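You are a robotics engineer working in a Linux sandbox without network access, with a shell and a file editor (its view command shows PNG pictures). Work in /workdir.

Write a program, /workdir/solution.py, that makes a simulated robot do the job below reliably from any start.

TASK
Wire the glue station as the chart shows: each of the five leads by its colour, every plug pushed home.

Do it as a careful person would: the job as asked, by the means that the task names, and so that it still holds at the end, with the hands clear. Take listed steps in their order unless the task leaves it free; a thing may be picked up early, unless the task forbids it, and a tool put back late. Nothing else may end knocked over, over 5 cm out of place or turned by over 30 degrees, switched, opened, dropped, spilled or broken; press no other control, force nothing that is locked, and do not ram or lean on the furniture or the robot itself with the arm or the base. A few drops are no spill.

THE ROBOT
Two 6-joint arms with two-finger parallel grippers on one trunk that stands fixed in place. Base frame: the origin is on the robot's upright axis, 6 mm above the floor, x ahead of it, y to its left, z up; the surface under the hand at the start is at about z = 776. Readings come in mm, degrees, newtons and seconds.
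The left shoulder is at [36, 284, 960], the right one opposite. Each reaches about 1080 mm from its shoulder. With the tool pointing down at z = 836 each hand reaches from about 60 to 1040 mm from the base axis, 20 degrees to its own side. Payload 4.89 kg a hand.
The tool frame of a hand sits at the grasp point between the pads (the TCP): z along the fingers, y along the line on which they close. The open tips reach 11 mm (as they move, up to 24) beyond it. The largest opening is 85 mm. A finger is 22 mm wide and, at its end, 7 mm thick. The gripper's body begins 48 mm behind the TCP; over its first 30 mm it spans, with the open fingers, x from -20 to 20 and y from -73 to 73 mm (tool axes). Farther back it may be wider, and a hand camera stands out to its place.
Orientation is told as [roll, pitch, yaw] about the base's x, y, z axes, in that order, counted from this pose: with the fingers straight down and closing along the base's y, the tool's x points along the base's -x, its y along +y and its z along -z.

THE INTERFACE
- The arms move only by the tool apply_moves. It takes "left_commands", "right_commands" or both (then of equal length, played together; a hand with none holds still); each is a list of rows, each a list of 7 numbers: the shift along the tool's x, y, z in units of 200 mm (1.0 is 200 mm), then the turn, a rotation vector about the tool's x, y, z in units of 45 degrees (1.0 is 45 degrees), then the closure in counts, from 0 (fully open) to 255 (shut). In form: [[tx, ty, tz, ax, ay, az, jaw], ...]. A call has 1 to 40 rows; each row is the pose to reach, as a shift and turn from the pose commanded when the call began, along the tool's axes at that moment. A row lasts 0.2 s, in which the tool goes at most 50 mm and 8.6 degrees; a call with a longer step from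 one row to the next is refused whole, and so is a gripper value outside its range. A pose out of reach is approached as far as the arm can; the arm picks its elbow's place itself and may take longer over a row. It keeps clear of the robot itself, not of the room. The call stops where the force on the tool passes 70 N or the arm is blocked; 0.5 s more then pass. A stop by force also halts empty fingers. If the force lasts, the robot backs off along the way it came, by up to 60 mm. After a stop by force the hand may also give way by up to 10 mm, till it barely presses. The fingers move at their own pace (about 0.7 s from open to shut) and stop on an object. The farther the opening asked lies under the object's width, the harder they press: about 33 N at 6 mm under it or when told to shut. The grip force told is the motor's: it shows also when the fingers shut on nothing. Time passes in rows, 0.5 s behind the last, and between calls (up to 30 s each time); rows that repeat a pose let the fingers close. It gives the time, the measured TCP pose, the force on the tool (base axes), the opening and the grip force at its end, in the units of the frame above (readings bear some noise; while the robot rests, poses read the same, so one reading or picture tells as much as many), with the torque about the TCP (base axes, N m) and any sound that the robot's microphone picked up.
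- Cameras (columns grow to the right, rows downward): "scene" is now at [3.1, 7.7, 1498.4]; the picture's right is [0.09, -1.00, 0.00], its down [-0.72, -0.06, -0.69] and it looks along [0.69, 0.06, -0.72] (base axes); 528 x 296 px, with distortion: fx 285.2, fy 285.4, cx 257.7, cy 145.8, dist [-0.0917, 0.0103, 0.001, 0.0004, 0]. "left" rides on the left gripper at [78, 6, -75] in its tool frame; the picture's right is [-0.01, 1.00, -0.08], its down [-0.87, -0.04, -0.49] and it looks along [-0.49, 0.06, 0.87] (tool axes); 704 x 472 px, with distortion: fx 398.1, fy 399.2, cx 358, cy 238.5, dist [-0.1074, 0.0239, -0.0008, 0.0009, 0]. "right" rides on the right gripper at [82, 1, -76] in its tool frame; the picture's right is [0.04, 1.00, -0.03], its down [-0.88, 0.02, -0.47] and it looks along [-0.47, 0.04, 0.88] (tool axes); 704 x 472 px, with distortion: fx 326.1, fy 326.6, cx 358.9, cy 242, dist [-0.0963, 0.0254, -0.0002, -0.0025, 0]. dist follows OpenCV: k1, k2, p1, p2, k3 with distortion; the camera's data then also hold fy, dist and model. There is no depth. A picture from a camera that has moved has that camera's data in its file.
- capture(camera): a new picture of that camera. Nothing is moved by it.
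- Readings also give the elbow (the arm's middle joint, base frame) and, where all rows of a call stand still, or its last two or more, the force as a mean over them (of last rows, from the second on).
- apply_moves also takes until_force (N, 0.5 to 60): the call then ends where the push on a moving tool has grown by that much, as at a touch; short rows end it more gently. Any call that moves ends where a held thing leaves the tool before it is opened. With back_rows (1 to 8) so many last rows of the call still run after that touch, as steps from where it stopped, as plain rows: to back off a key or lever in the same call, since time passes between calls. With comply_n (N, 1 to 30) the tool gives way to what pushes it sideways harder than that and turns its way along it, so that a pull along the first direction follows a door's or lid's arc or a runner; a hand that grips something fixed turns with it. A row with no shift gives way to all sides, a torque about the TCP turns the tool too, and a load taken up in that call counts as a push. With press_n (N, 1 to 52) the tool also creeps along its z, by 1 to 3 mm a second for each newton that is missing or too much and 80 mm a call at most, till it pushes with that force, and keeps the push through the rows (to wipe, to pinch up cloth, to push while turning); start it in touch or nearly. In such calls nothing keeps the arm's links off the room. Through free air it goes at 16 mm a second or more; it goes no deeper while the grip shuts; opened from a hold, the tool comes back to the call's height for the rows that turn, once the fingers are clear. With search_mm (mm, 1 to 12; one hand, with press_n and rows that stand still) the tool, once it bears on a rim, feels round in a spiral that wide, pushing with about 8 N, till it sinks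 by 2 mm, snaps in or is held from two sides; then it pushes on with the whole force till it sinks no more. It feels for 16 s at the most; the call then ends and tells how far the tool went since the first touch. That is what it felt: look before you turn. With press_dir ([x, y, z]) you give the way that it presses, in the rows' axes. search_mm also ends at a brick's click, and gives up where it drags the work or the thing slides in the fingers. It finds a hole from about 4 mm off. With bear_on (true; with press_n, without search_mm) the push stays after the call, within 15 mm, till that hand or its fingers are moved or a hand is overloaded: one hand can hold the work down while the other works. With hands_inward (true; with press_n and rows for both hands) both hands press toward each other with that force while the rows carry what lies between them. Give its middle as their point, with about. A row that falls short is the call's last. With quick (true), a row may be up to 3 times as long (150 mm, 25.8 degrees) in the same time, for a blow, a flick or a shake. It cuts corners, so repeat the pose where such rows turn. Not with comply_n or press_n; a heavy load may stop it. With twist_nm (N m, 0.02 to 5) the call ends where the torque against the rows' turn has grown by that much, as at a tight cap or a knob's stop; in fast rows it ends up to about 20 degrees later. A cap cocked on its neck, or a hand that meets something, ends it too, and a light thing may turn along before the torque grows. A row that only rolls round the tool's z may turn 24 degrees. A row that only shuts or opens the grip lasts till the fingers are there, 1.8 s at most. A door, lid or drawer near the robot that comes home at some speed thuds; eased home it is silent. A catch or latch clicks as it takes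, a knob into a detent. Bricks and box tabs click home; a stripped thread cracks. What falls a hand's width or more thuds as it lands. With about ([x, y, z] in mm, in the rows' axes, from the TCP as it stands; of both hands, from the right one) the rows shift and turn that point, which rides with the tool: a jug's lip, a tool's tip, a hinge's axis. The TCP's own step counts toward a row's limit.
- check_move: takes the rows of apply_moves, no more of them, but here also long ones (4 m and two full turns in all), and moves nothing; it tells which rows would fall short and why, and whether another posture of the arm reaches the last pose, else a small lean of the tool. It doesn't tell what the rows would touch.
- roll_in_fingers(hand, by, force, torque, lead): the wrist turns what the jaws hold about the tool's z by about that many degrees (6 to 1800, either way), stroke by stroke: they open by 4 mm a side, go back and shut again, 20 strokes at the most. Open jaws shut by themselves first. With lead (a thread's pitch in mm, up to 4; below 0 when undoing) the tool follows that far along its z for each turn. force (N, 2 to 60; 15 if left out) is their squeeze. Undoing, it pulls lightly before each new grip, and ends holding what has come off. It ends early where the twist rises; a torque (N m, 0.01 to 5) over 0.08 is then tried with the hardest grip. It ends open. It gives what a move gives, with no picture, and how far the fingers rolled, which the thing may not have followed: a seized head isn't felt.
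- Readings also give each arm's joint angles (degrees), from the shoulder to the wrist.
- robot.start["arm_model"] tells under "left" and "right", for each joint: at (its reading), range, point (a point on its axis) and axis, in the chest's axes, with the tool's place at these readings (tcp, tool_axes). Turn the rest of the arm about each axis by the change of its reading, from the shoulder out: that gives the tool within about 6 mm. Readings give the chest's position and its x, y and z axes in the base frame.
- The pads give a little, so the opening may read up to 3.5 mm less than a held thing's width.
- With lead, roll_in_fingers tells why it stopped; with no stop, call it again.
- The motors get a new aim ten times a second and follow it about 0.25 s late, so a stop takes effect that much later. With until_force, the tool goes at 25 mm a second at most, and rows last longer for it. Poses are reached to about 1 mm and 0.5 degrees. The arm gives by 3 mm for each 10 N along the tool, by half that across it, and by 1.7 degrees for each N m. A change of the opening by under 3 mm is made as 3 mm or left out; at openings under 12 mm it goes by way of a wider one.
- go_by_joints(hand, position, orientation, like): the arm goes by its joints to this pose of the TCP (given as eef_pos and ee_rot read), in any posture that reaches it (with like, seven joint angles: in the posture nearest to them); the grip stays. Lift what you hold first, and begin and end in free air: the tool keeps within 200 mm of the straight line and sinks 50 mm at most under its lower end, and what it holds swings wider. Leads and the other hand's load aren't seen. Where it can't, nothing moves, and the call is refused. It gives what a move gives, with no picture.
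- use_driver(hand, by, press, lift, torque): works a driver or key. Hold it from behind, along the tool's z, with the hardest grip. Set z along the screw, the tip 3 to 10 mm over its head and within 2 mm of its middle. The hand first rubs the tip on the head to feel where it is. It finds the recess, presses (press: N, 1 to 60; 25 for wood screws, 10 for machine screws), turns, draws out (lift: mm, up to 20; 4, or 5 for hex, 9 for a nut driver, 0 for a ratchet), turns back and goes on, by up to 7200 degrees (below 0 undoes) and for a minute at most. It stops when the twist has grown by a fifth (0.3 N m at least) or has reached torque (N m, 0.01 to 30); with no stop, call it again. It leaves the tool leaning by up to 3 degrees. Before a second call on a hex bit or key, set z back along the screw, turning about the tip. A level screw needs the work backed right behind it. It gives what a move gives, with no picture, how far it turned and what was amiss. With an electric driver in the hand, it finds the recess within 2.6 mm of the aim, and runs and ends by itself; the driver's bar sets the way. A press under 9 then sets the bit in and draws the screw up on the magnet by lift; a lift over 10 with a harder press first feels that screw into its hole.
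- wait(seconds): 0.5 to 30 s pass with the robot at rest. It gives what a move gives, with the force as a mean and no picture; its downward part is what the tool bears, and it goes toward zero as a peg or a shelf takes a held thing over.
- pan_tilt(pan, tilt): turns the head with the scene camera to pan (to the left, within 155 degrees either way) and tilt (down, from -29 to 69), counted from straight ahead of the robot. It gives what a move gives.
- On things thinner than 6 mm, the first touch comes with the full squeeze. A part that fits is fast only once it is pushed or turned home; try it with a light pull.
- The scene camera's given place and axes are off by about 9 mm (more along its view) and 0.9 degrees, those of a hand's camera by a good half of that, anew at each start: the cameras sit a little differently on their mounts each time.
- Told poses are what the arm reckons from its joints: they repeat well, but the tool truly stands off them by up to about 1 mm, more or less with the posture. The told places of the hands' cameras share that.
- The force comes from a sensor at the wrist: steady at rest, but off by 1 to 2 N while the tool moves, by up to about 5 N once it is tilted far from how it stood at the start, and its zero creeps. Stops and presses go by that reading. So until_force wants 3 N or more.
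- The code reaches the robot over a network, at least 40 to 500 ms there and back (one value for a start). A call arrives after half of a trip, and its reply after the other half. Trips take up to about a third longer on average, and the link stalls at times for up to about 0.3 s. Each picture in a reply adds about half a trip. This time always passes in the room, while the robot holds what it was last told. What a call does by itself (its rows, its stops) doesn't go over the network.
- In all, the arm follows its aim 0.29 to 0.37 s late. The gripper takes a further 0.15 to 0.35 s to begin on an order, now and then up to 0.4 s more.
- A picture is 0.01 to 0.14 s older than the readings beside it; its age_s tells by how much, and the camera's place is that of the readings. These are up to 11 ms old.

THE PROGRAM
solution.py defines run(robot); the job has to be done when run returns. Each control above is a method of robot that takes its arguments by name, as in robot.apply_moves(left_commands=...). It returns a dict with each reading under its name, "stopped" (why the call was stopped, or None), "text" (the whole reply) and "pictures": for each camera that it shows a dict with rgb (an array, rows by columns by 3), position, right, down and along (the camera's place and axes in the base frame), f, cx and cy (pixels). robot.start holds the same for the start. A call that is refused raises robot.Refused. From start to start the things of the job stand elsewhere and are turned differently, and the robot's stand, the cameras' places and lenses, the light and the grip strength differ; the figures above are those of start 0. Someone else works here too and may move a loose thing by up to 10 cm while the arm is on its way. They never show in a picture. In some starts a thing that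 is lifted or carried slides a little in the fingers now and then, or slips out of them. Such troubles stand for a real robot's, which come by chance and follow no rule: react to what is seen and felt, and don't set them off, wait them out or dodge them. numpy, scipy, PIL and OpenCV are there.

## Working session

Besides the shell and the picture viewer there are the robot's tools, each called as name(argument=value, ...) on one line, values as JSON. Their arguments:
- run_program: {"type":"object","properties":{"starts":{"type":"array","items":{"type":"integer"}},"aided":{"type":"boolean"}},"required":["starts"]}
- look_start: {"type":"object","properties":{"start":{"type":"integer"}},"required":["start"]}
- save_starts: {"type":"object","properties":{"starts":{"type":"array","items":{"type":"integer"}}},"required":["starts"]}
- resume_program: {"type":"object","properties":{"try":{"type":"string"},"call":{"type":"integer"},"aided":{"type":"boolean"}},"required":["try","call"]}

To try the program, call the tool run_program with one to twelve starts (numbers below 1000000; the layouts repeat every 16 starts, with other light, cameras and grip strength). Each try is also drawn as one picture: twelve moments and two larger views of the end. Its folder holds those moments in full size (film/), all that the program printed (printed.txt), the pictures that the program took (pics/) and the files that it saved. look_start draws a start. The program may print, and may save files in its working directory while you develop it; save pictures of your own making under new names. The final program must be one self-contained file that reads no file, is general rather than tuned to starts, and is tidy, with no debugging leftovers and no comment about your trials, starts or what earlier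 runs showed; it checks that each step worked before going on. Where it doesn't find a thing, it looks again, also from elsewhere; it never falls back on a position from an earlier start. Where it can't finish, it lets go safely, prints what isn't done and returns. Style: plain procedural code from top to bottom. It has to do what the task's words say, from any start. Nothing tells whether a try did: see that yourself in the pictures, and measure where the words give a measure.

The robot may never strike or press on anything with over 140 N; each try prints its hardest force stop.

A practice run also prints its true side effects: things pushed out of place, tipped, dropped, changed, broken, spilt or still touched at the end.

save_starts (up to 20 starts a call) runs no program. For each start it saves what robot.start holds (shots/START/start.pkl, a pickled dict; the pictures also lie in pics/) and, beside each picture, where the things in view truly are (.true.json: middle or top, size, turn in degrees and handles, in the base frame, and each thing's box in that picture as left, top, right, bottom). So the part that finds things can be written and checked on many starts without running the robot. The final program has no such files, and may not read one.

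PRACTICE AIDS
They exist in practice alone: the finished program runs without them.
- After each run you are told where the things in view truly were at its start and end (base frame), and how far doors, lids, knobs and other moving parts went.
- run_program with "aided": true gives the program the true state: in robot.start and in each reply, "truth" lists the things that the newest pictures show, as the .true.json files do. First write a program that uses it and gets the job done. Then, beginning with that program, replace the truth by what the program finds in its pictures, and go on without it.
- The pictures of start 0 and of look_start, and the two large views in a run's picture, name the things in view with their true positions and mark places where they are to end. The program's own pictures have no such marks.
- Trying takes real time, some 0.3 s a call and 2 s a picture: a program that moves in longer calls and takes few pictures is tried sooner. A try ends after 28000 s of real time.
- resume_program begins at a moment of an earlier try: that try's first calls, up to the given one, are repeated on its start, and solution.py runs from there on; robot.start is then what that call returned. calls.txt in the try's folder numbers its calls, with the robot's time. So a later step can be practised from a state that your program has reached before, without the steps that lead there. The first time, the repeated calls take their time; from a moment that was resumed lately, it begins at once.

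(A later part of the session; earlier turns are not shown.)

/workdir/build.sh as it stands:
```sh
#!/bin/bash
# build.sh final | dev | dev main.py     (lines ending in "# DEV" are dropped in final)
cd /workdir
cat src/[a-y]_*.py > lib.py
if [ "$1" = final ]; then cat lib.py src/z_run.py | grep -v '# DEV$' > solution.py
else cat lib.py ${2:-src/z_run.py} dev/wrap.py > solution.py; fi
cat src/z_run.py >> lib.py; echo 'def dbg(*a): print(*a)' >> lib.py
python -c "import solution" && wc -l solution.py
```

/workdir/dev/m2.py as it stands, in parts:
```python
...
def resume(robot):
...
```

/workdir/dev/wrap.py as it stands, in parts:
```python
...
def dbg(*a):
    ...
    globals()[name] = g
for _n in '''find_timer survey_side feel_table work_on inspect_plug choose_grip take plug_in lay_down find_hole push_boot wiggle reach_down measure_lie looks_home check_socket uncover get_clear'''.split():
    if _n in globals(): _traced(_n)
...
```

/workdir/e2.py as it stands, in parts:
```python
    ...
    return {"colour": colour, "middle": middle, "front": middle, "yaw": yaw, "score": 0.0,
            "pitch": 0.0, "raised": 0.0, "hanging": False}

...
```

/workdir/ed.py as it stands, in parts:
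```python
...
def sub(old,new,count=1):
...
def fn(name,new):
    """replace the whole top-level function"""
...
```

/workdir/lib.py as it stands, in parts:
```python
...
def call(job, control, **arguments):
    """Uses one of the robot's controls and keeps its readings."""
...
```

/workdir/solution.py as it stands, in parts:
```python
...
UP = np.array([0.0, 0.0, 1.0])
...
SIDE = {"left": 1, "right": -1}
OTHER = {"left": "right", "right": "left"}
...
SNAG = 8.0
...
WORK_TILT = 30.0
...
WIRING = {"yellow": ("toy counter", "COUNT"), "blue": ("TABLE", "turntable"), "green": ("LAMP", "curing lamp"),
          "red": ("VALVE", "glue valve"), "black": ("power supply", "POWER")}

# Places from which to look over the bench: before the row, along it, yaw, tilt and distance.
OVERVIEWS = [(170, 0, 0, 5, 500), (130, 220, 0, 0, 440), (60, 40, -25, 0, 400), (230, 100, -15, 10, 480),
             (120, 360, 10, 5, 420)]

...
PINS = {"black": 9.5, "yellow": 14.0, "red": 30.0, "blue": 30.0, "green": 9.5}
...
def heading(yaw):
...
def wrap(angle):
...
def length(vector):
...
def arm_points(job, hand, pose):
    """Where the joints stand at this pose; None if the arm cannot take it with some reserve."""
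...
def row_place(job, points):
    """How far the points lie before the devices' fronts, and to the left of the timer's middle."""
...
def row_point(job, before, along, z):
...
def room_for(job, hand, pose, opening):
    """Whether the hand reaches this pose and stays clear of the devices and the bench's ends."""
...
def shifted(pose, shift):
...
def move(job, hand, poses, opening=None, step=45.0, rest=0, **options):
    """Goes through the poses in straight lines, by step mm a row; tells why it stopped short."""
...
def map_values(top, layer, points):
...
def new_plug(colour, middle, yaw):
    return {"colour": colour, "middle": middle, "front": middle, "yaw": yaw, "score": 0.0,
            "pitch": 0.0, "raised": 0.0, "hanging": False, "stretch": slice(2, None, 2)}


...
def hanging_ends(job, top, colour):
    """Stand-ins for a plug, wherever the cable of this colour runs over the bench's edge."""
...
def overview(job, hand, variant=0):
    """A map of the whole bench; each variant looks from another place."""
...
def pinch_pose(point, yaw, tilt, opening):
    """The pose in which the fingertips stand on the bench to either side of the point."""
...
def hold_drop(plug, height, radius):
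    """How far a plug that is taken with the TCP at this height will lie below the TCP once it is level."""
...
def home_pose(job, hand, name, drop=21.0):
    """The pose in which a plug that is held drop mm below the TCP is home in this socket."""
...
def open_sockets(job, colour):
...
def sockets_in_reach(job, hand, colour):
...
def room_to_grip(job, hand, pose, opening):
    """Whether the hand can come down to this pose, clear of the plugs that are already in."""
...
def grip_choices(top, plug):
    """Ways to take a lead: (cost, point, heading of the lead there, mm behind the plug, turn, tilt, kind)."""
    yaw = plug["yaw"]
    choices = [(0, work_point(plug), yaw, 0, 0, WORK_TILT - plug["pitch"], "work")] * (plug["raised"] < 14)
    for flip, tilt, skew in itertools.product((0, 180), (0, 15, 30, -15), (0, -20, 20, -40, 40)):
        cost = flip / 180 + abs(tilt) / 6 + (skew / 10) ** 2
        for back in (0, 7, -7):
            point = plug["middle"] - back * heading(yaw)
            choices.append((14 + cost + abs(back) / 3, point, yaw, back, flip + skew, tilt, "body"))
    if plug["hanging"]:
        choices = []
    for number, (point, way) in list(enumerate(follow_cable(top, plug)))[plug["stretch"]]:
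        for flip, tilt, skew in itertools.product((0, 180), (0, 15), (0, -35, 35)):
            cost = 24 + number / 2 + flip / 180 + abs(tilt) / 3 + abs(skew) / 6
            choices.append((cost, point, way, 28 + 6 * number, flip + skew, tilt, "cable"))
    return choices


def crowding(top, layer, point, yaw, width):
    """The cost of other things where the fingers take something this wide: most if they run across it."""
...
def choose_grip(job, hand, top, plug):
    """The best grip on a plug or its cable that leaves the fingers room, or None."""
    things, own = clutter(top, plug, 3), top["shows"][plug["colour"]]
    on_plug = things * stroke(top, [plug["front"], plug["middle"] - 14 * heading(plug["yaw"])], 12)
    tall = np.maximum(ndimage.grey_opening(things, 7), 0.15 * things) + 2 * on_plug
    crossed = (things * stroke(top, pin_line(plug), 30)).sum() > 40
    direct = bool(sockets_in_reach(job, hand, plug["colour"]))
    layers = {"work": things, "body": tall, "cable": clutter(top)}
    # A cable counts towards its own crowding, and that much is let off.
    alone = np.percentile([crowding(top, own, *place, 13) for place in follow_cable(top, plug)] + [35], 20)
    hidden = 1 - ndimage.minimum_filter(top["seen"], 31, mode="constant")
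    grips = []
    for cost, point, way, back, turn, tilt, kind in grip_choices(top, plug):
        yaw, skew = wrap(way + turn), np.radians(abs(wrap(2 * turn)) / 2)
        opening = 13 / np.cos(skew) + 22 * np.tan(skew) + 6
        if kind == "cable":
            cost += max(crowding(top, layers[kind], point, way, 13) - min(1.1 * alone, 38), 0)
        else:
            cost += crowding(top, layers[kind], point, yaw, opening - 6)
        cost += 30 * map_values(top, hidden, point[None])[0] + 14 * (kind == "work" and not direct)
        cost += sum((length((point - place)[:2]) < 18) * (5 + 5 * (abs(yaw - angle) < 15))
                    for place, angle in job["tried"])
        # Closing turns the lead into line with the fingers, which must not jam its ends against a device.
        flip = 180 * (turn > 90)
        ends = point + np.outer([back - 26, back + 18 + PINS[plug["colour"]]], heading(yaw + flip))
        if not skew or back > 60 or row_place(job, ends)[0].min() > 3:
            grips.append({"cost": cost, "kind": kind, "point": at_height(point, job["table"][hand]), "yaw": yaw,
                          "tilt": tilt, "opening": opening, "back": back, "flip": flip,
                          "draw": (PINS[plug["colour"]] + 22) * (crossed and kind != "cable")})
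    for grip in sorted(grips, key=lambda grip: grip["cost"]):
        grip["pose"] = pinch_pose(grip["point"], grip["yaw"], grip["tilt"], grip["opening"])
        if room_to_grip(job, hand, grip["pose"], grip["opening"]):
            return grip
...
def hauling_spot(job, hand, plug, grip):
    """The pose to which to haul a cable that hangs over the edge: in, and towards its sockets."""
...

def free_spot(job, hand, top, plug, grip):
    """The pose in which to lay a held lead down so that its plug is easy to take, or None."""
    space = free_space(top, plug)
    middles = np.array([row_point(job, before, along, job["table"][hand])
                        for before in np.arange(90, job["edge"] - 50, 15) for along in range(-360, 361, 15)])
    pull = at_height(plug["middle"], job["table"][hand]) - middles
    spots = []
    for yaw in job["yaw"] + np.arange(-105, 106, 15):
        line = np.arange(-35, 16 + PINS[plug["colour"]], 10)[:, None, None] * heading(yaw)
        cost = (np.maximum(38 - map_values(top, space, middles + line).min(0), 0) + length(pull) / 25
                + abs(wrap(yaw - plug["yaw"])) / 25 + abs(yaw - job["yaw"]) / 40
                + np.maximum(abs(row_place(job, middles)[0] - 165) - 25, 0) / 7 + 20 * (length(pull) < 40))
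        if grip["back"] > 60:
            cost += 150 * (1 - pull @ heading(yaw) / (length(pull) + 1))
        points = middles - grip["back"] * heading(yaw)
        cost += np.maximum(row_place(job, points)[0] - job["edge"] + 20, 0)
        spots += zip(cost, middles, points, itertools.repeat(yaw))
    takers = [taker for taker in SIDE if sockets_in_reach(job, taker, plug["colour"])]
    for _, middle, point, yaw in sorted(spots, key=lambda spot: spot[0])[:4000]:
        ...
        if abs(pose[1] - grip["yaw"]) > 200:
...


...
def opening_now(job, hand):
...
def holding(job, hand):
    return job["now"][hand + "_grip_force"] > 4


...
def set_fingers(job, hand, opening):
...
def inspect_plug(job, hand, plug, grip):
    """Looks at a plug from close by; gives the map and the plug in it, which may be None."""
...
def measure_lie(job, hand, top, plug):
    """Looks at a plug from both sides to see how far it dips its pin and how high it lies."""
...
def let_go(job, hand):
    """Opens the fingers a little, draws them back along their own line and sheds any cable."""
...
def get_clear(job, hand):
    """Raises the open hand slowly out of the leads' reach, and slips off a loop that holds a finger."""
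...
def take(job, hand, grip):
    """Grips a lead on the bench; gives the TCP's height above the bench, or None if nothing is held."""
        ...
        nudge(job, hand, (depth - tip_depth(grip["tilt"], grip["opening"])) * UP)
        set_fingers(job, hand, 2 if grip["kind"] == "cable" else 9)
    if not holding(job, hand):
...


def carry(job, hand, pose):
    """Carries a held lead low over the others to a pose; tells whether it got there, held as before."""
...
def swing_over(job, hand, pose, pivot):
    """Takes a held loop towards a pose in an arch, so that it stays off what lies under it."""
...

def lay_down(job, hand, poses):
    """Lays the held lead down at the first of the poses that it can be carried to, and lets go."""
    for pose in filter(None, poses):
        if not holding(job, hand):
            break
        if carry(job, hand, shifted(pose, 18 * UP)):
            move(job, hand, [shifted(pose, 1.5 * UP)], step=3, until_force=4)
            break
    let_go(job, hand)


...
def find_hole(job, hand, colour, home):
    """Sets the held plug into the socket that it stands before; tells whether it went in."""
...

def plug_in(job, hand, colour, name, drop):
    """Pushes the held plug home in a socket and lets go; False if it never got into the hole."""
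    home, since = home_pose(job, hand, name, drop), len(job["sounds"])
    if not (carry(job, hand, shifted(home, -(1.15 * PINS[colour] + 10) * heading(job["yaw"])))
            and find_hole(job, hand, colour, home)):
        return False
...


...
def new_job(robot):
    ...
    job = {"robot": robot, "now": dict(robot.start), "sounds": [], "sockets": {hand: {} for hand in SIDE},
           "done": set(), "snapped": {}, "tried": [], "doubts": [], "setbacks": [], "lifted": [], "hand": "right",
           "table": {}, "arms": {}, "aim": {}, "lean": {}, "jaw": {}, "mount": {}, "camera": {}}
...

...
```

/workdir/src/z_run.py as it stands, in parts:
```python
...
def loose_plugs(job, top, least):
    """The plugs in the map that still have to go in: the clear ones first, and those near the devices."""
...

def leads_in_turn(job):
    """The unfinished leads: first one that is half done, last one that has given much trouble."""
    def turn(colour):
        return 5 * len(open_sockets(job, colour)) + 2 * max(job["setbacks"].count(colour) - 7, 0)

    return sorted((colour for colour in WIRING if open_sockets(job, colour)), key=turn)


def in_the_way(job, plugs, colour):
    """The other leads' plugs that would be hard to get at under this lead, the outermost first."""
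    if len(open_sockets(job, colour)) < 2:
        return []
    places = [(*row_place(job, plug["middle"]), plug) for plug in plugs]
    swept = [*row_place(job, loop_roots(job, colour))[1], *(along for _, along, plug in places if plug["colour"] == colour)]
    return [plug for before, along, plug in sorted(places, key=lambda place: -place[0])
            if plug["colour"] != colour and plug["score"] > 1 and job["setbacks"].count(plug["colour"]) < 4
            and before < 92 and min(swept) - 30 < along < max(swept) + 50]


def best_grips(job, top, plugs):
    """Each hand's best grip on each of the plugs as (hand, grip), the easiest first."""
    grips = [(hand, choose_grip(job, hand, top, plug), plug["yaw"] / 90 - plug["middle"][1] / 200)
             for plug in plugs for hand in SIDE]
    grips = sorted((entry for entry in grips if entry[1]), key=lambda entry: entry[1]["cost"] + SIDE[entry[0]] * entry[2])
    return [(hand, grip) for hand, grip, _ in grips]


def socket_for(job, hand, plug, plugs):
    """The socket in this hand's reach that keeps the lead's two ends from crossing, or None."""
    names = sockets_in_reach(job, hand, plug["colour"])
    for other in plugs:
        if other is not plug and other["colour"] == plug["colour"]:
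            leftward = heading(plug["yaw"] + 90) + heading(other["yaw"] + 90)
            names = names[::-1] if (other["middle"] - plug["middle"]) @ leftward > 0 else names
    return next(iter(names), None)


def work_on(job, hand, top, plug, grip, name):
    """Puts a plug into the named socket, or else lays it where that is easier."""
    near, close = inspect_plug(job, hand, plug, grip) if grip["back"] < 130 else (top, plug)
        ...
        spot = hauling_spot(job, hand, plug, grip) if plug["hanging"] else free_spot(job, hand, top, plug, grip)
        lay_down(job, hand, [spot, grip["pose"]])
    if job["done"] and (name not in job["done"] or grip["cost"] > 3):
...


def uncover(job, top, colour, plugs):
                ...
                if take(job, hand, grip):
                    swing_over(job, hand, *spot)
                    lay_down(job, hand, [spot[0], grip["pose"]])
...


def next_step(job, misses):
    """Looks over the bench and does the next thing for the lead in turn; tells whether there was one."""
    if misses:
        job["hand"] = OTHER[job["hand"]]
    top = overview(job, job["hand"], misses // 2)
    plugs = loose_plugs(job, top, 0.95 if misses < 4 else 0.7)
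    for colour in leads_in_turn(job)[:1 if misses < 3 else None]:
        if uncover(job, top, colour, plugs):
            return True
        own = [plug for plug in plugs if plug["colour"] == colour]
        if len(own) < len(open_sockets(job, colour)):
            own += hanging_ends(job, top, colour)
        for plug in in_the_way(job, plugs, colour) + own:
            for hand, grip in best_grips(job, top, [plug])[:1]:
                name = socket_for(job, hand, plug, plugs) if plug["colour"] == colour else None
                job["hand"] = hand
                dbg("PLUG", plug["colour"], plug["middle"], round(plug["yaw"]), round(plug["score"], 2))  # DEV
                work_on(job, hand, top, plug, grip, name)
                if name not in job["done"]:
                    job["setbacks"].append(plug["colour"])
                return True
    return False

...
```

```bash
cd /workdir && cp -r src /tmp/src_022 && cat ed.py && cat > e4.py <<'E'
from ed import *
for name in "loop_roots slack_loop lies_on bight_ends loop_spot uncover".split(): fn(name,'')
sub(', "hanging": False, "stretch": slice(2, None, 2)}',', "hanging": False}')
sub('[plug["stretch"]]:','[2::2]:')
sub('"lifted": [], "hand"','"aside": False, "hand"')
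sub('''# Places from which to look over the bench''','''# Plugged in at both ends, this lead would lie on those to the left. So its second end waits aside till last.
LAST_LEAD = "yellow"
ASIDE = "aside"

# A plug can be taken this far from the boot of the lead's other plug before the cable is taut.
LEASH = 470.0

# Places from which to look over the bench''')
sub('''OVERVIEWS = [(170, 0, 0, 5, 500), (130, 220, 0, 0, 440), (60, 40, -25, 0, 400), (230, 100, -15, 10, 480),
             (120, 360, 10, 5, 420)]''','''OVERVIEWS = [(170, 0, 0, 5, 500), (150, 240, 0, 0, 450), (230, 100, -15, 10, 480), (60, 40, -25, 0, 400),
             (140, 360, 10, 5, 420)]''')
fn('sockets_in_reach','''def leads_in_turn(job):
    """The unfinished leads: first one that is half done, last those that wait or have given much trouble."""
    def turn(colour):
        trouble = 2 * max(job["setbacks"].count(colour) - 9, 0)
        return 5 * len(open_sockets(job, colour)) + trouble + 25 * (colour == LAST_LEAD and job["aside"])

    return sorted((colour for colour in WIRING if open_sockets(job, colour)), key=turn)


def goals_in_reach(job, hand, colour):
    """The places to which this hand can take the next plug of this colour."""
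    names = open_sockets(job, colour)
    if colour == LAST_LEAD and not job["aside"]:
        if len(names) == 1:
            return [ASIDE] if hand == "left" else []
        names = names[:1]
    return [name for name in names
            if arm_points(job, hand, shifted(home_pose(job, hand, name), 10 * heading(job["yaw"]))) is not None]


def boots(job, colour):
    """Where the cable of this colour comes out of its plugs once they are in."""
    return np.array([job["sockets"]["left"][name] - 45 * heading(job["yaw"]) for name in WIRING[colour]])


def aside_point(job):
    """A place in the bench's left corner, beyond the last device."""
    along = max(row_place(job, socket)[1] for socket in job["sockets"]["left"].values())
    return row_point(job, job["edge"] - 110, along + 105, job["table"]["left"])


def will_cover(job, colour, points):
    """Which of the points lie in the stretch of the bench that a lead spans after its turn."""
    ends = boots(job, colour)
    if colour == LAST_LEAD and not job["aside"]:
        ends[1] = aside_point(job)
    span = row_place(job, ends)[1]
    return abs(row_place(job, points)[1] - span.mean()) < np.ptp(span) / 2 + 45
''')
sub('direct = bool(sockets_in_reach(','direct = bool(goals_in_reach(')
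sub('takers = [taker for taker in SIDE if sockets_in_reach(','takers = [taker for taker in SIDE if goals_in_reach(')
sub('''        if kind == "cable":
            cost += max(crowding(top, layers[kind], point, way, 13) - min(1.1 * alone, 38), 0)
        else:
            cost += crowding(top, layers[kind], point, yaw, opening - 6)
        cost += 30 * map_values(top, hidden, point[None])[0] + 14 * (kind == "work" and not direct)
        cost += sum((length((point - place)[:2]) < 18) * (5 + 5 * (abs(yaw - angle) < 15))
                    for place, angle in job["tried"])
''','''        if kind == "cable":
            crowd = max(crowding(top, layers[kind], point, way, 13) - min(1.1 * alone, 38), 0)
        else:
            crowd = crowding(top, layers[kind], point, yaw, opening - 6)
        # Where a grip has been tried before, what crowds it is the likely reason that it came to nothing.
        tries = sum(1 + (abs(yaw - angle) < 15) for place, angle in job["tried"] if length((point - place)[:2]) < 18)
        blame = crowd if kind == "cable" or not tries else crowding(top, things, point, yaw, opening - 6)
        cost += crowd + tries * (3 + min(2 * blame, 10))
        cost += 30 * map_values(top, hidden, point[None])[0] + 14 * (kind == "work" and not direct)
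''')
sub('''def free_spot(job, hand, top, plug, grip):''','''def aside_spot(job, hand, grip):
    """The pose in which to lay a held lead down so that its plug waits in the corner, or None."""
    poses = (pinch_pose(aside_point(job) - grip["back"] * heading(yaw), wrap(yaw + grip["flip"]), grip["tilt"], 13)
             for yaw in job["yaw"] + np.array([110, 80, 140, 170, 50, 195]))
    return next((pose for pose in poses if room_to_grip(job, hand, pose, 30)), None)


def free_spot(job, hand, top, plug, grip):''')
sub('''    spots = []
    for yaw in job["yaw"] + np.arange(-105, 106, 15):''','''    earlier = itertools.takewhile(lambda colour: colour != plug["colour"], leads_in_turn(job))
    covered, spots = sum(will_cover(job, colour, middles) for colour in earlier) > 0, []
    for yaw in job["yaw"] + np.arange(-105, 106, 15):''')
sub('''+ abs(wrap(yaw - plug["yaw"])) / 25 + abs(yaw - job["yaw"]) / 40
''','''+ abs(wrap(yaw - plug["yaw"])) / 25 + abs(yaw - job["yaw"]) / 40 + 12 * covered
''')
sub('''+ "_grip_force"] > 4''','''+ "_grip_force"] > 2.5''')
sub('set_fingers(job, hand, 2 if grip["kind"] == "cable" else 9)','set_fingers(job, hand, 1.4 if grip["kind"] == "cable" else 9)')
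fn('swing_over','''def swing_over(job, hand, pose, boot, leash):
    """Takes a held lead to high above a pose, with the cable lifted off the bench right up to its other boot."""
    arch = []
    for point in np.linspace(np.hstack(job["aim"][hand]), np.hstack(pose), 7):
        before, along = row_place(job, point[:3])
        place = row_point(job, max(before, 170), along, boot[2])
        rise = np.sqrt(np.clip(leash ** 2 - length(place - boot) ** 2, 100 ** 2, 370 ** 2))
        highs = [(place + share * rise * UP, *point[3:]) for share in (1, 0.8, 0.6)]
        arch += [high for high in highs if room_for(job, hand, high, 13)][:1]
    return not move(job, hand, [shifted(job["aim"][hand], 60 * UP)] + arch, step=25, until_force=SNAG)


def draw_loop_away(job, hand, colour, plugs):
    """Draws the slack of a held lead out to the right, if as a loop it would lie on the other plugs."""
    ends = boots(job, colour)
    if (len(open_sockets(job, colour)) > 1 or length(ends[0] - ends[1]) > 200
            or all(plug["colour"] == colour or length(plug["middle"] - ends.mean(0)) > 350 for plug in plugs)):
        return
    along = row_place(job, ends[1])[1] - (170 if hand == "right" else 20)
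    pose = (row_point(job, 200, along, job["middle"][2] + 55), job["yaw"] - 45, WORK_TILT)
    if room_for(job, hand, pose, 13) and carry(job, hand, pose):
        swing_over(job, hand, pose, ends[0], LEASH)
''')
fn('lay_down','''def lay_down(job, hand, poses):
    """Lays the held lead down at the first of the poses that it can be carried to; tells whether it got to one."""
    there = next((pose for pose in poses if pose and holding(job, hand) and carry(job, hand, shifted(pose, 18 * UP))), None)
    if there:
        move(job, hand, [shifted(there, 1.5 * UP)], step=3, until_force=4)
    let_go(job, hand)
    return there
''')
import re
s=open('src/z_run.py').read()
s=re.sub(r'def leads_in_turn\(job\):.*?\n\n\n','',s,flags=re.S,count=1)
open('src/z_run.py','w').write(s)
fn('in_the_way','''def in_the_way(job, plugs, colour):
    """The other leads' plugs that would be hard to get at under this lead, the outermost first."""
    return [plug for plug in sorted(plugs, key=lambda plug: -row_place(job, plug["middle"])[0])
            if len(open_sockets(job, colour)) == 2 and plug["colour"] != colour and plug["score"] > 1
            and job["setbacks"].count(plug["colour"]) < 4
            and row_place(job, plug["middle"])[0] < 100 and will_cover(job, colour, plug["middle"])]
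''')
sub('''def socket_for(job, hand, plug, plugs):
    """The socket in this hand's reach that keeps the lead's two ends from crossing, or None."""
    names = sockets_in_reach(''','''def goal_for(job, hand, plug, plugs):
    """The goal in this hand's reach that keeps the lead's two ends from crossing, or None."""
    names = goals_in_reach(''')
fn('work_on','''def work_on(job, hand, top, plugs, plug, grip, name):
    """Takes a plug to the named goal, or else lays it where that is easier; tells whether it got to the goal."""
    colour = plug["colour"]
    near, close = inspect_plug(job, hand, plug, grip) if grip["back"] < 130 else (top, plug)
    grip = close and choose_grip(job, hand, near, close)
    if grip and grip["kind"] == "work" and name:
        measure_lie(job, hand, near, close)
        grip = choose_grip(job, hand, near, close)
    height = grip and take(job, hand, grip)
    if not grip or (height and grip["kind"] != "cable" and opening_now(job, hand) < 10.5):
        job["doubts"].append(plug["middle"])
    if not height:
        return False
    if name == ASIDE and grip["back"] < 130 and not plug["hanging"]:
        spot = aside_spot(job, hand, grip)
        swung = spot and swing_over(job, hand, spot, boots(job, colour)[0], LEASH - grip["back"])
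        job["aside"] = lay_down(job, hand, [swung and spot, grip["pose"]]) is spot
    elif not (grip["kind"] == "work" and name and 10.5 < opening_now(job, hand) < 15
              and plug_in(job, hand, colour, name, hold_drop(close, height, opening_now(job, hand) / 2), plugs)):
        spot = hauling_spot(job, hand, plug, grip) if plug["hanging"] else free_spot(job, hand, top, plug, grip)
        lay_down(job, hand, [spot, grip["pose"]])
    if job["done"] and (name not in job["done"] or grip["cost"] > 3):
        get_clear(job, hand)
    return job["aside"] if name == ASIDE else name in job["done"]
''')
sub('''def plug_in(job, hand, colour, name, drop):
    """Pushes the held plug home in a socket and lets go; False if it never got into the hole."""
    home, since = home_pose(job, hand, name, drop), len(job["sounds"])
    if not (carry(job, hand, shifted(home, -(1.15 * PINS[colour] + 10) * heading(job["yaw"])))
            and find_hole(job, hand, colour, home)):''','''def plug_in(job, hand, colour, name, drop, plugs):
    """Pushes the held plug home in a socket and lets go; False if it never got into the hole."""
    draw_loop_away(job, hand, colour, plugs)
    home, since = home_pose(job, hand, name, drop), len(job["sounds"])
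    ready = shifted(home, -(1.15 * PINS[colour] + 10) * heading(job["yaw"]))
    if not (holding(job, hand) and carry(job, hand, ready) and find_hole(job, hand, colour, home)):''')
fn('next_step','''def next_step(job, misses):
    """Looks over the bench and does the next thing for the lead in turn; tells whether there was one."""
    if misses:
        job["hand"] = OTHER[job["hand"]]
    top = overview(job, job["hand"], misses // 2)
    plugs = loose_plugs(job, top, 0.95 if misses < 4 else 0.7)
    for colour in leads_in_turn(job)[:1 if misses < 6 else None]:
        own = [plug for plug in plugs if plug["colour"] == colour]
        if misses > 3 and len(own) < len(open_sockets(job, colour)):
            own += hanging_ends(job, top, colour)
        for plug in in_the_way(job, plugs, colour) + own:
            for hand, grip in best_grips(job, top, [plug])[:1]:
                name = goal_for(job, hand, plug, plugs) if plug["colour"] == colour else None
                job["hand"] = hand
                dbg("PLUG", plug["colour"], plug["middle"], round(plug["yaw"]), round(plug["score"], 2))  # DEV
                if not work_on(job, hand, top, plugs, plug, grip, name):
                    job["setbacks"].append(plug["colour"])
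                    job["aside"] |= job["setbacks"].count(LAST_LEAD) > 9
                return True
    return False
''')
E
python e4.py && sed -i 's/ uncover get_clear/ swing_over get_clear/' dev/wrap.py && bash build.sh dev && python -m pyflakes solution.py 2>/dev/null | head; grep -n "sockets_in_reach\|socket_for\|loop_roots" src/*.py; sed -n 1,40p src/z_run.py
```

```text
import re,glob
def sub(old,new,count=1):
    hit=[f for f in glob.glob('src/*.py') if old in open(f).read()]
    assert len(hit)==1,(hit,old)
    s=open(hit[0]).read();assert s.count(old)==count,(s.count(old),old);open(hit[0],'w').write(s.replace(old,new))
def fn(name,new):
    """replace the whole top-level function"""
    pat=re.compile(r'^def '+name+r'\(.*?\n(?=\n*(?:^\S|\Z))',re.S|re.M)
    hit=[f for f in glob.glob('src/*.py') if pat.search(open(f).read())]
    assert len(hit)==1,(hit,name)
    s=open(hit[0]).read();s=pat.sub(lambda m:new.strip('\n')+'\n' if new.strip() else '',s,1)
    open(hit[0],'w').write(re.sub(r'\n{4,}','\n\n\n',s))
1512 solution.py
def survey(job):
    """Measures the sockets and the bench; tells whether that worked."""
    if not find_timer(job):
        return False
    for hand in SIDE:
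        if not any(survey_side(job, hand, back) for back in (0, 30, 60)) or not feel_table(job, hand):
            return False
    share_sockets(job)
    return True


def loose_plugs(job, top, least):
    """The plugs in the map that still have to go in: the clear ones first, and those near the devices."""
    def belief(plug):
        return plug["score"] - 0.15 * sum(length(plug["middle"] - place) < 15 for place in job["doubts"])

    plugs = []
    for colour in WIRING:
        own = [plug for plug in top["plugs"] if plug["colour"] == colour and belief(plug) > least]
        plugs += sorted(own, key=belief, reverse=True)[:len(open_sockets(job, colour))]
    return sorted(plugs, key=lambda plug: max(1.1 - belief(plug), 0) + row_place(job, plug["middle"])[0] / 30000)


def in_the_way(job, plugs, colour):
    """The other leads' plugs that would be hard to get at under this lead, the outermost first."""
    return [plug for plug in sorted(plugs, key=lambda plug: -row_place(job, plug["middle"])[0])
            if len(open_sockets(job, colour)) == 2 and plug["colour"] != colour and plug["score"] > 1
            and job["setbacks"].count(plug["colour"]) < 4
            and row_place(job, plug["middle"])[0] < 100 and will_cover(job, colour, plug["middle"])]


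def best_grips(job, top, plugs):
    """Each hand's best grip on each of the plugs as (hand, grip), the easiest first."""
    grips = [(hand, choose_grip(job, hand, top, plug), plug["yaw"] / 90 - plug["middle"][1] / 200)
             for plug in plugs for hand in SIDE]
    grips = sorted((entry for entry in grips if entry[1]), key=lambda entry: entry[1]["cost"] + SIDE[entry[0]] * entry[2])
    return [(hand, grip) for hand, grip, _ in grips]


def goal_for(job, hand, plug, plugs):
```

```bash
cd /workdir && python - <<'E'
from ed import *
sub('''    if name == ASIDE and grip["back"] < 130 and not plug["hanging"]:
        spot = aside_spot(job, hand, grip)
        swung = spot and swing_over(job, hand, spot, boots(job, colour)[0], LEASH - grip["back"])
        job["aside"] = lay_down(job, hand, [swung and spot, grip["pose"]]) is spot
''','''    corner = name == ASIDE and grip["back"] < 130 and not plug["hanging"] and aside_spot(job, hand, grip)
    if corner:
        swung = swing_over(job, hand, corner, boots(job, colour)[0], LEASH - grip["back"])
        job["aside"] = lay_down(job, hand, [swung and corner, grip["pose"]]) is corner
''')
E
cat mkres.py; cat > dev/b.py <<'E'
def run(robot):
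    job=resume(robot); job["aside"]=False
    for _ in range(4):
        next_step(job,0)
        if job["aside"]: break
    overview(job,"left",0); call(job,"capture",camera="scene")
    overview(job,"left",1)
E
python mkres.py dev/b.py 022_start44:47 && bash build.sh dev dev/m2.py
```

```text
import sys,pickle,base64,zlib
# mkres.py body.py RUN:pic ...
S={}
for a in sys.argv[2:]:
    r,i=a.split(':');e=pickle.load(open(f'runs/{r}/log.pkl','rb'))[int(i)];j=pickle.loads(e['job']);S[j['now']['time_s']]=e['job'];print(a,'call',e['call'],j['now']['time_s'])
open('dev/m2.py','w').write(f'''
import pickle,base64,zlib
def resume(robot):
    S=pickle.loads(zlib.decompress(base64.b64decode({base64.b64encode(zlib.compress(pickle.dumps(S)))!r})))
    job=pickle.loads(S[min(S,key=lambda t:abs(t-robot.start['time_s']))]);job['robot']=robot;job['now'].update(robot.start)
    for h in SIDE:
        if length(job['aim'][h][0]-tool_now(job,h)[0])>2: job['aim'][h]=pose_now(job,h)
    return job
'''+open('src/z_run.py').read()+open(sys.argv[1]).read())
022_start44:47 call 149 310.9
1527 solution.py
```

resume_program(try="022_start44", call=149, aided=true)

```text
start 44: the program ran to its end; ended at 432 s after 33 calls; force stops 0; side effects: none; picture: runs/023_start44/film.png
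truly, at the start (base frame, mm): black lead middle [678.0, 225.0, 768.0]; black plug middle [577.0, 93.0, 767.0], turned 162.0 degrees; black plug middle [620.0, 108.0, 767.0], turned -66.0 degrees; yellow lead middle [729.0, -260.0, 763.0]; yellow plug middle [789.0, -94.0, 767.0], turned 122.0 degrees; yellow plug middle [831.0, -175.0, 767.0], turned -160.0 degrees; red lead middle [717.0, 295.0, 766.0]; red plug middle [773.0, 134.0, 767.0], turned -43.0 degrees; red plug middle [809.0, 155.0, 767.0], turned 25.0 degrees; blue lead middle [663.0, -138.0, 764.0]; blue plug middle [715.0, 23.0, 767.0], turned -26.0 degrees; blue plug middle [752.0, 6.0, 767.0], turned -24.0 degrees; green lead middle [589.0, -243.0, 765.0]; green plug middle [582.0, -66.0, 767.0], turned 6.0 degrees; green plug middle [588.0, -117.0, 767.0], turned 5.0 degrees
truly, at the end (base frame, mm): black lead middle [677.0, 225.0, 769.0]; black plug middle [577.0, 93.0, 767.0], turned 163.0 degrees; black plug middle [620.0, 108.0, 767.0], turned 24.0 degrees; yellow lead middle [641.0, 297.0, 773.0]; yellow plug middle [822.0, 203.0, 801.0], turned -69.0 degrees; yellow plug middle [581.0, 457.0, 767.0], turned -148.0 degrees; red lead middle [654.0, 236.0, 765.0]; red plug middle [713.0, 92.0, 767.0], turned -37.0 degrees; red plug middle [809.0, 155.0, 767.0], turned 22.0 degrees; blue lead middle [662.0, -163.0, 764.0]; blue plug middle [715.0, 23.0, 767.0], turned -21.0 degrees; blue plug middle [707.0, -62.0, 767.0], turned -77.0 degrees; green lead middle [584.0, -236.0, 764.0]; green plug middle [582.0, -65.0, 767.0], turned 4.0 degrees; green plug middle [590.0, -102.0, 767.0], turned 3.0 degrees
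truly, parts that move: bench cleaner bottle trigger turns from 0 (shut) to 20 (open) degrees: -0 at the start, -0 to -0 on the way, -0 at the end
```

```bash
cd /workdir && grep -v nudge runs/023_start44/trace.txt | cut -c1-150 | tail -32; python dt.py 2 1 023_start44 $(grep -oE "pic [0-9]+" runs/023_start44/trace.txt | tail -4 | cut -c5-)
```

```text
  #6 t=326/379 travel left n=19 [717.5, -243.9, 896.9] [-0.2, -14.9, -51.0] F [-0.2, -0.9, 0.6] op 85.2 g0  
  #7 pic 2 left inspect_plug
inspect_plug (left) -> ({..}, {colour:yellow, middle:[ 746.7 -282.4  766.6], yaw:-53.13, score:1.39, pitch:0.00, raised:0.00, hanging:False})
choose_grip (left) -> {cost:0.00, kind:work, point:[ 745.5 -280.7  760.3], yaw:-53.13, tilt:30.00, opening:19.00, back:0, flip:0, draw:0.00}
  #8 t=328/382 measure_lie left n=4 [629.7, -310.1, 896.3] [-0.2, -14.9, -51.1] F [0.0, -0.7, 1.3] op 85.2 g0  
  #9 pic 3 left measure_lie
  #10 t=331/385 measure_lie left n=6 [776.8, -199.1, 897.6] [0.1, -15.1, -51.2] F [-0.8, -0.3, 0.2] op 85.2 g0  
  #11 pic 4 left measure_lie
measure_lie (left, {..}, {colour:yellow, middle:[ 746.7 -282.4  766.6], yaw:-53.13, score:1.39, pitch:0.00, raised:0.00, hanging:False}) -> None
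choose_grip (left) -> {cost:0.00, kind:work, point:[ 745.5 -280.7  760.3], yaw:-53.13, tilt:30.00, opening:19.00, back:0, flip:0, draw:0.00}
  #12 t=334/388 travel left n=6 [738.4, -270.4, 810.7] [0.0, -29.9, -53.1] F [-0.9, -0.5, 1.3] op 18.4 g0  
  #13 t=337/390 reach_down left n=12 [738.7, -270.9, 787.0] [0.0, -29.9, -53.2] F [-0.5, -1.2, 0.8] op 18.4 g0  stopped in row 12 (left hand): the for
reach_down (left) -> 0.11
take (left) -> 27.42
  #17 t=380/480 swing_over left n=40 [594.0, 396.7, 1156.6] [-0.1, -29.9, 100.8] F [0.6, 1.1, -1.0] op 12.8 g18  
  #18 t=383/486 swing_over left n=2 [583.6, 444.8, 1146.9] [-0.2, -30.1, 111.7] F [1.5, 1.6, -1.5] op 12.8 g18  
swing_over (left, ([583.4 445.  787. ], 111.71, 30.00), [789.  202.2 801.4], 470.00) -> True
  #19 t=398/519 carry left n=19 [583.5, 444.8, 804.7] [-0.3, -30.1, 111.7] F [1.6, 1.9, -0.7] op 12.8 g18  
  #20 t=400/523 lay_down left n=6 [583.6, 444.5, 788.3] [-0.3, -30.1, 111.7] F [1.2, 2.3, -1.1] op 12.8 g18  
lay_down (left, (([583.4 445.  787. ], 111.71, 30.00), ([ 738.3 -271.1  786.9], -53.13, 30.00))) -> ([583.4 445.  787. ], 111.71, 30.00)
  #24 t=417/537 get_clear left n=6 [596.0, 414.6, 1080.3] [-0.2, -29.7, 111.6] F [1.2, 1.9, -1.4] op 84.8 g0  
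get_clear (left) -> None
work_on (left, ({colour:red, middle:[802.5 163.2 765.7], yaw:-61.44, score:1.36, pitch:0.00, raised:0.00, hanging:False}, {colour:yellow, middle:[ 745
  #25 t=421/540 travel left n=18 [523.6, 108.1, 1138.9] [0.2, -5.1, 1.9] F [-0.4, 0.8, -0.1] op 84.8 g0  
  #26 pic 5 left overview
  #27 t=424/542 travel left n=6 [527.1, -27.1, 1139.2] [0.2, -5.1, 1.9] F [-0.9, -0.2, 0.4] op 84.8 g0  
  #28 pic 6 left overview
  #29 pic 7 scene run
  #30 t=429/549 travel left n=12 [586.8, 350.7, 1103.1] [0.0, -0.1, 1.6] F [0.2, -0.5, 0.6] op 84.8 g0  
  #31 pic 8 left overview
  #32 t=432/551 travel left n=7 [591.0, 215.1, 1103.7] [0.1, -0.1, 1.7] F [-0.9, 0.7, 0.5] op 84.8 g0  
  #33 pic 9 left overview
```

View /workdir/v/a.png

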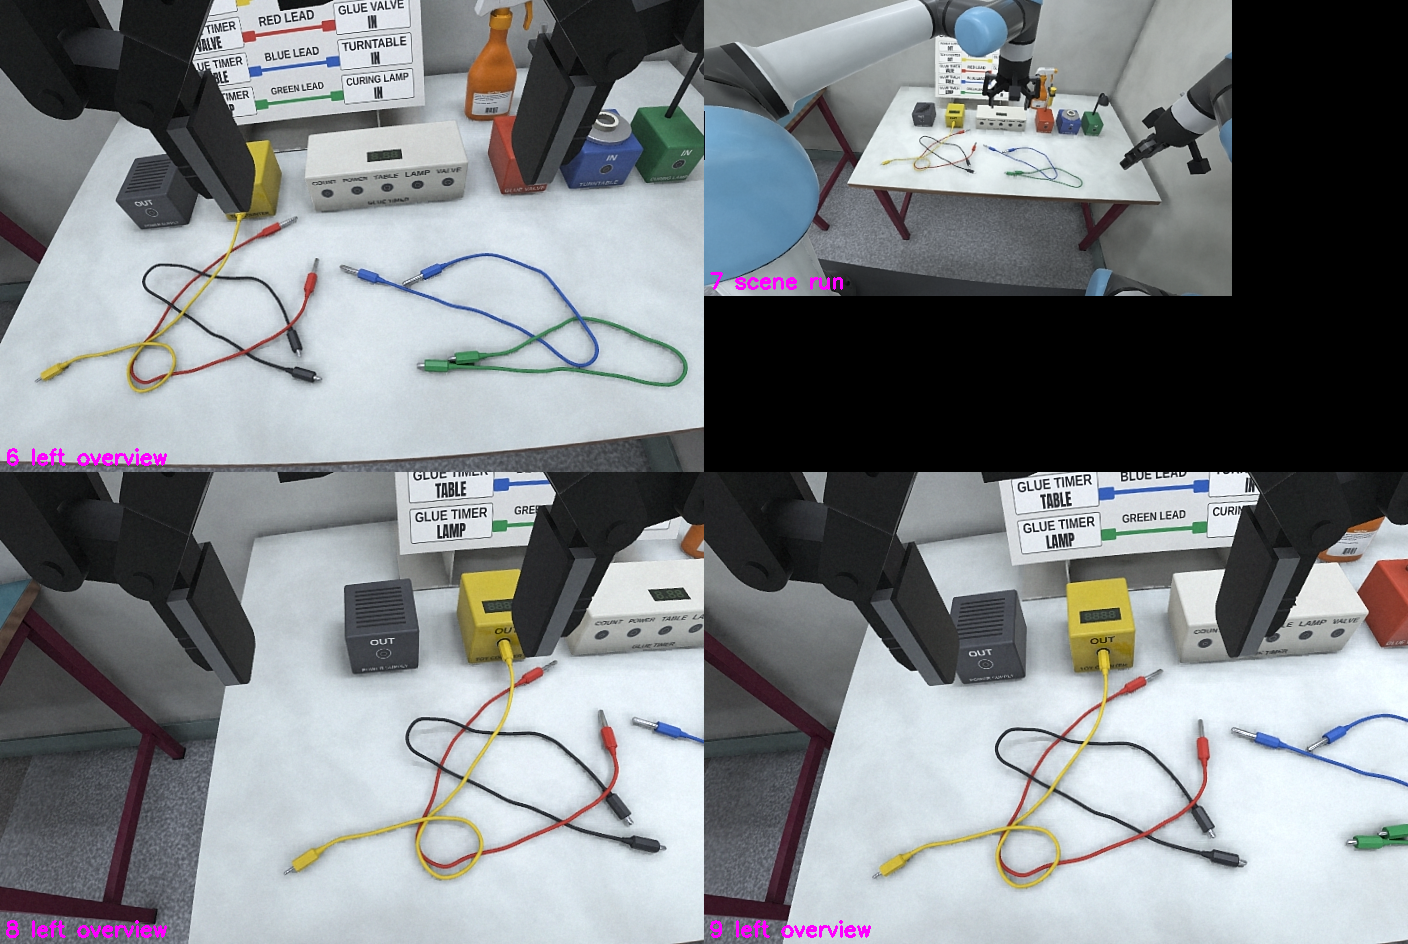

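```bash
cd /workdir && bash build.sh dev
```

```text
1512 solution.py
```

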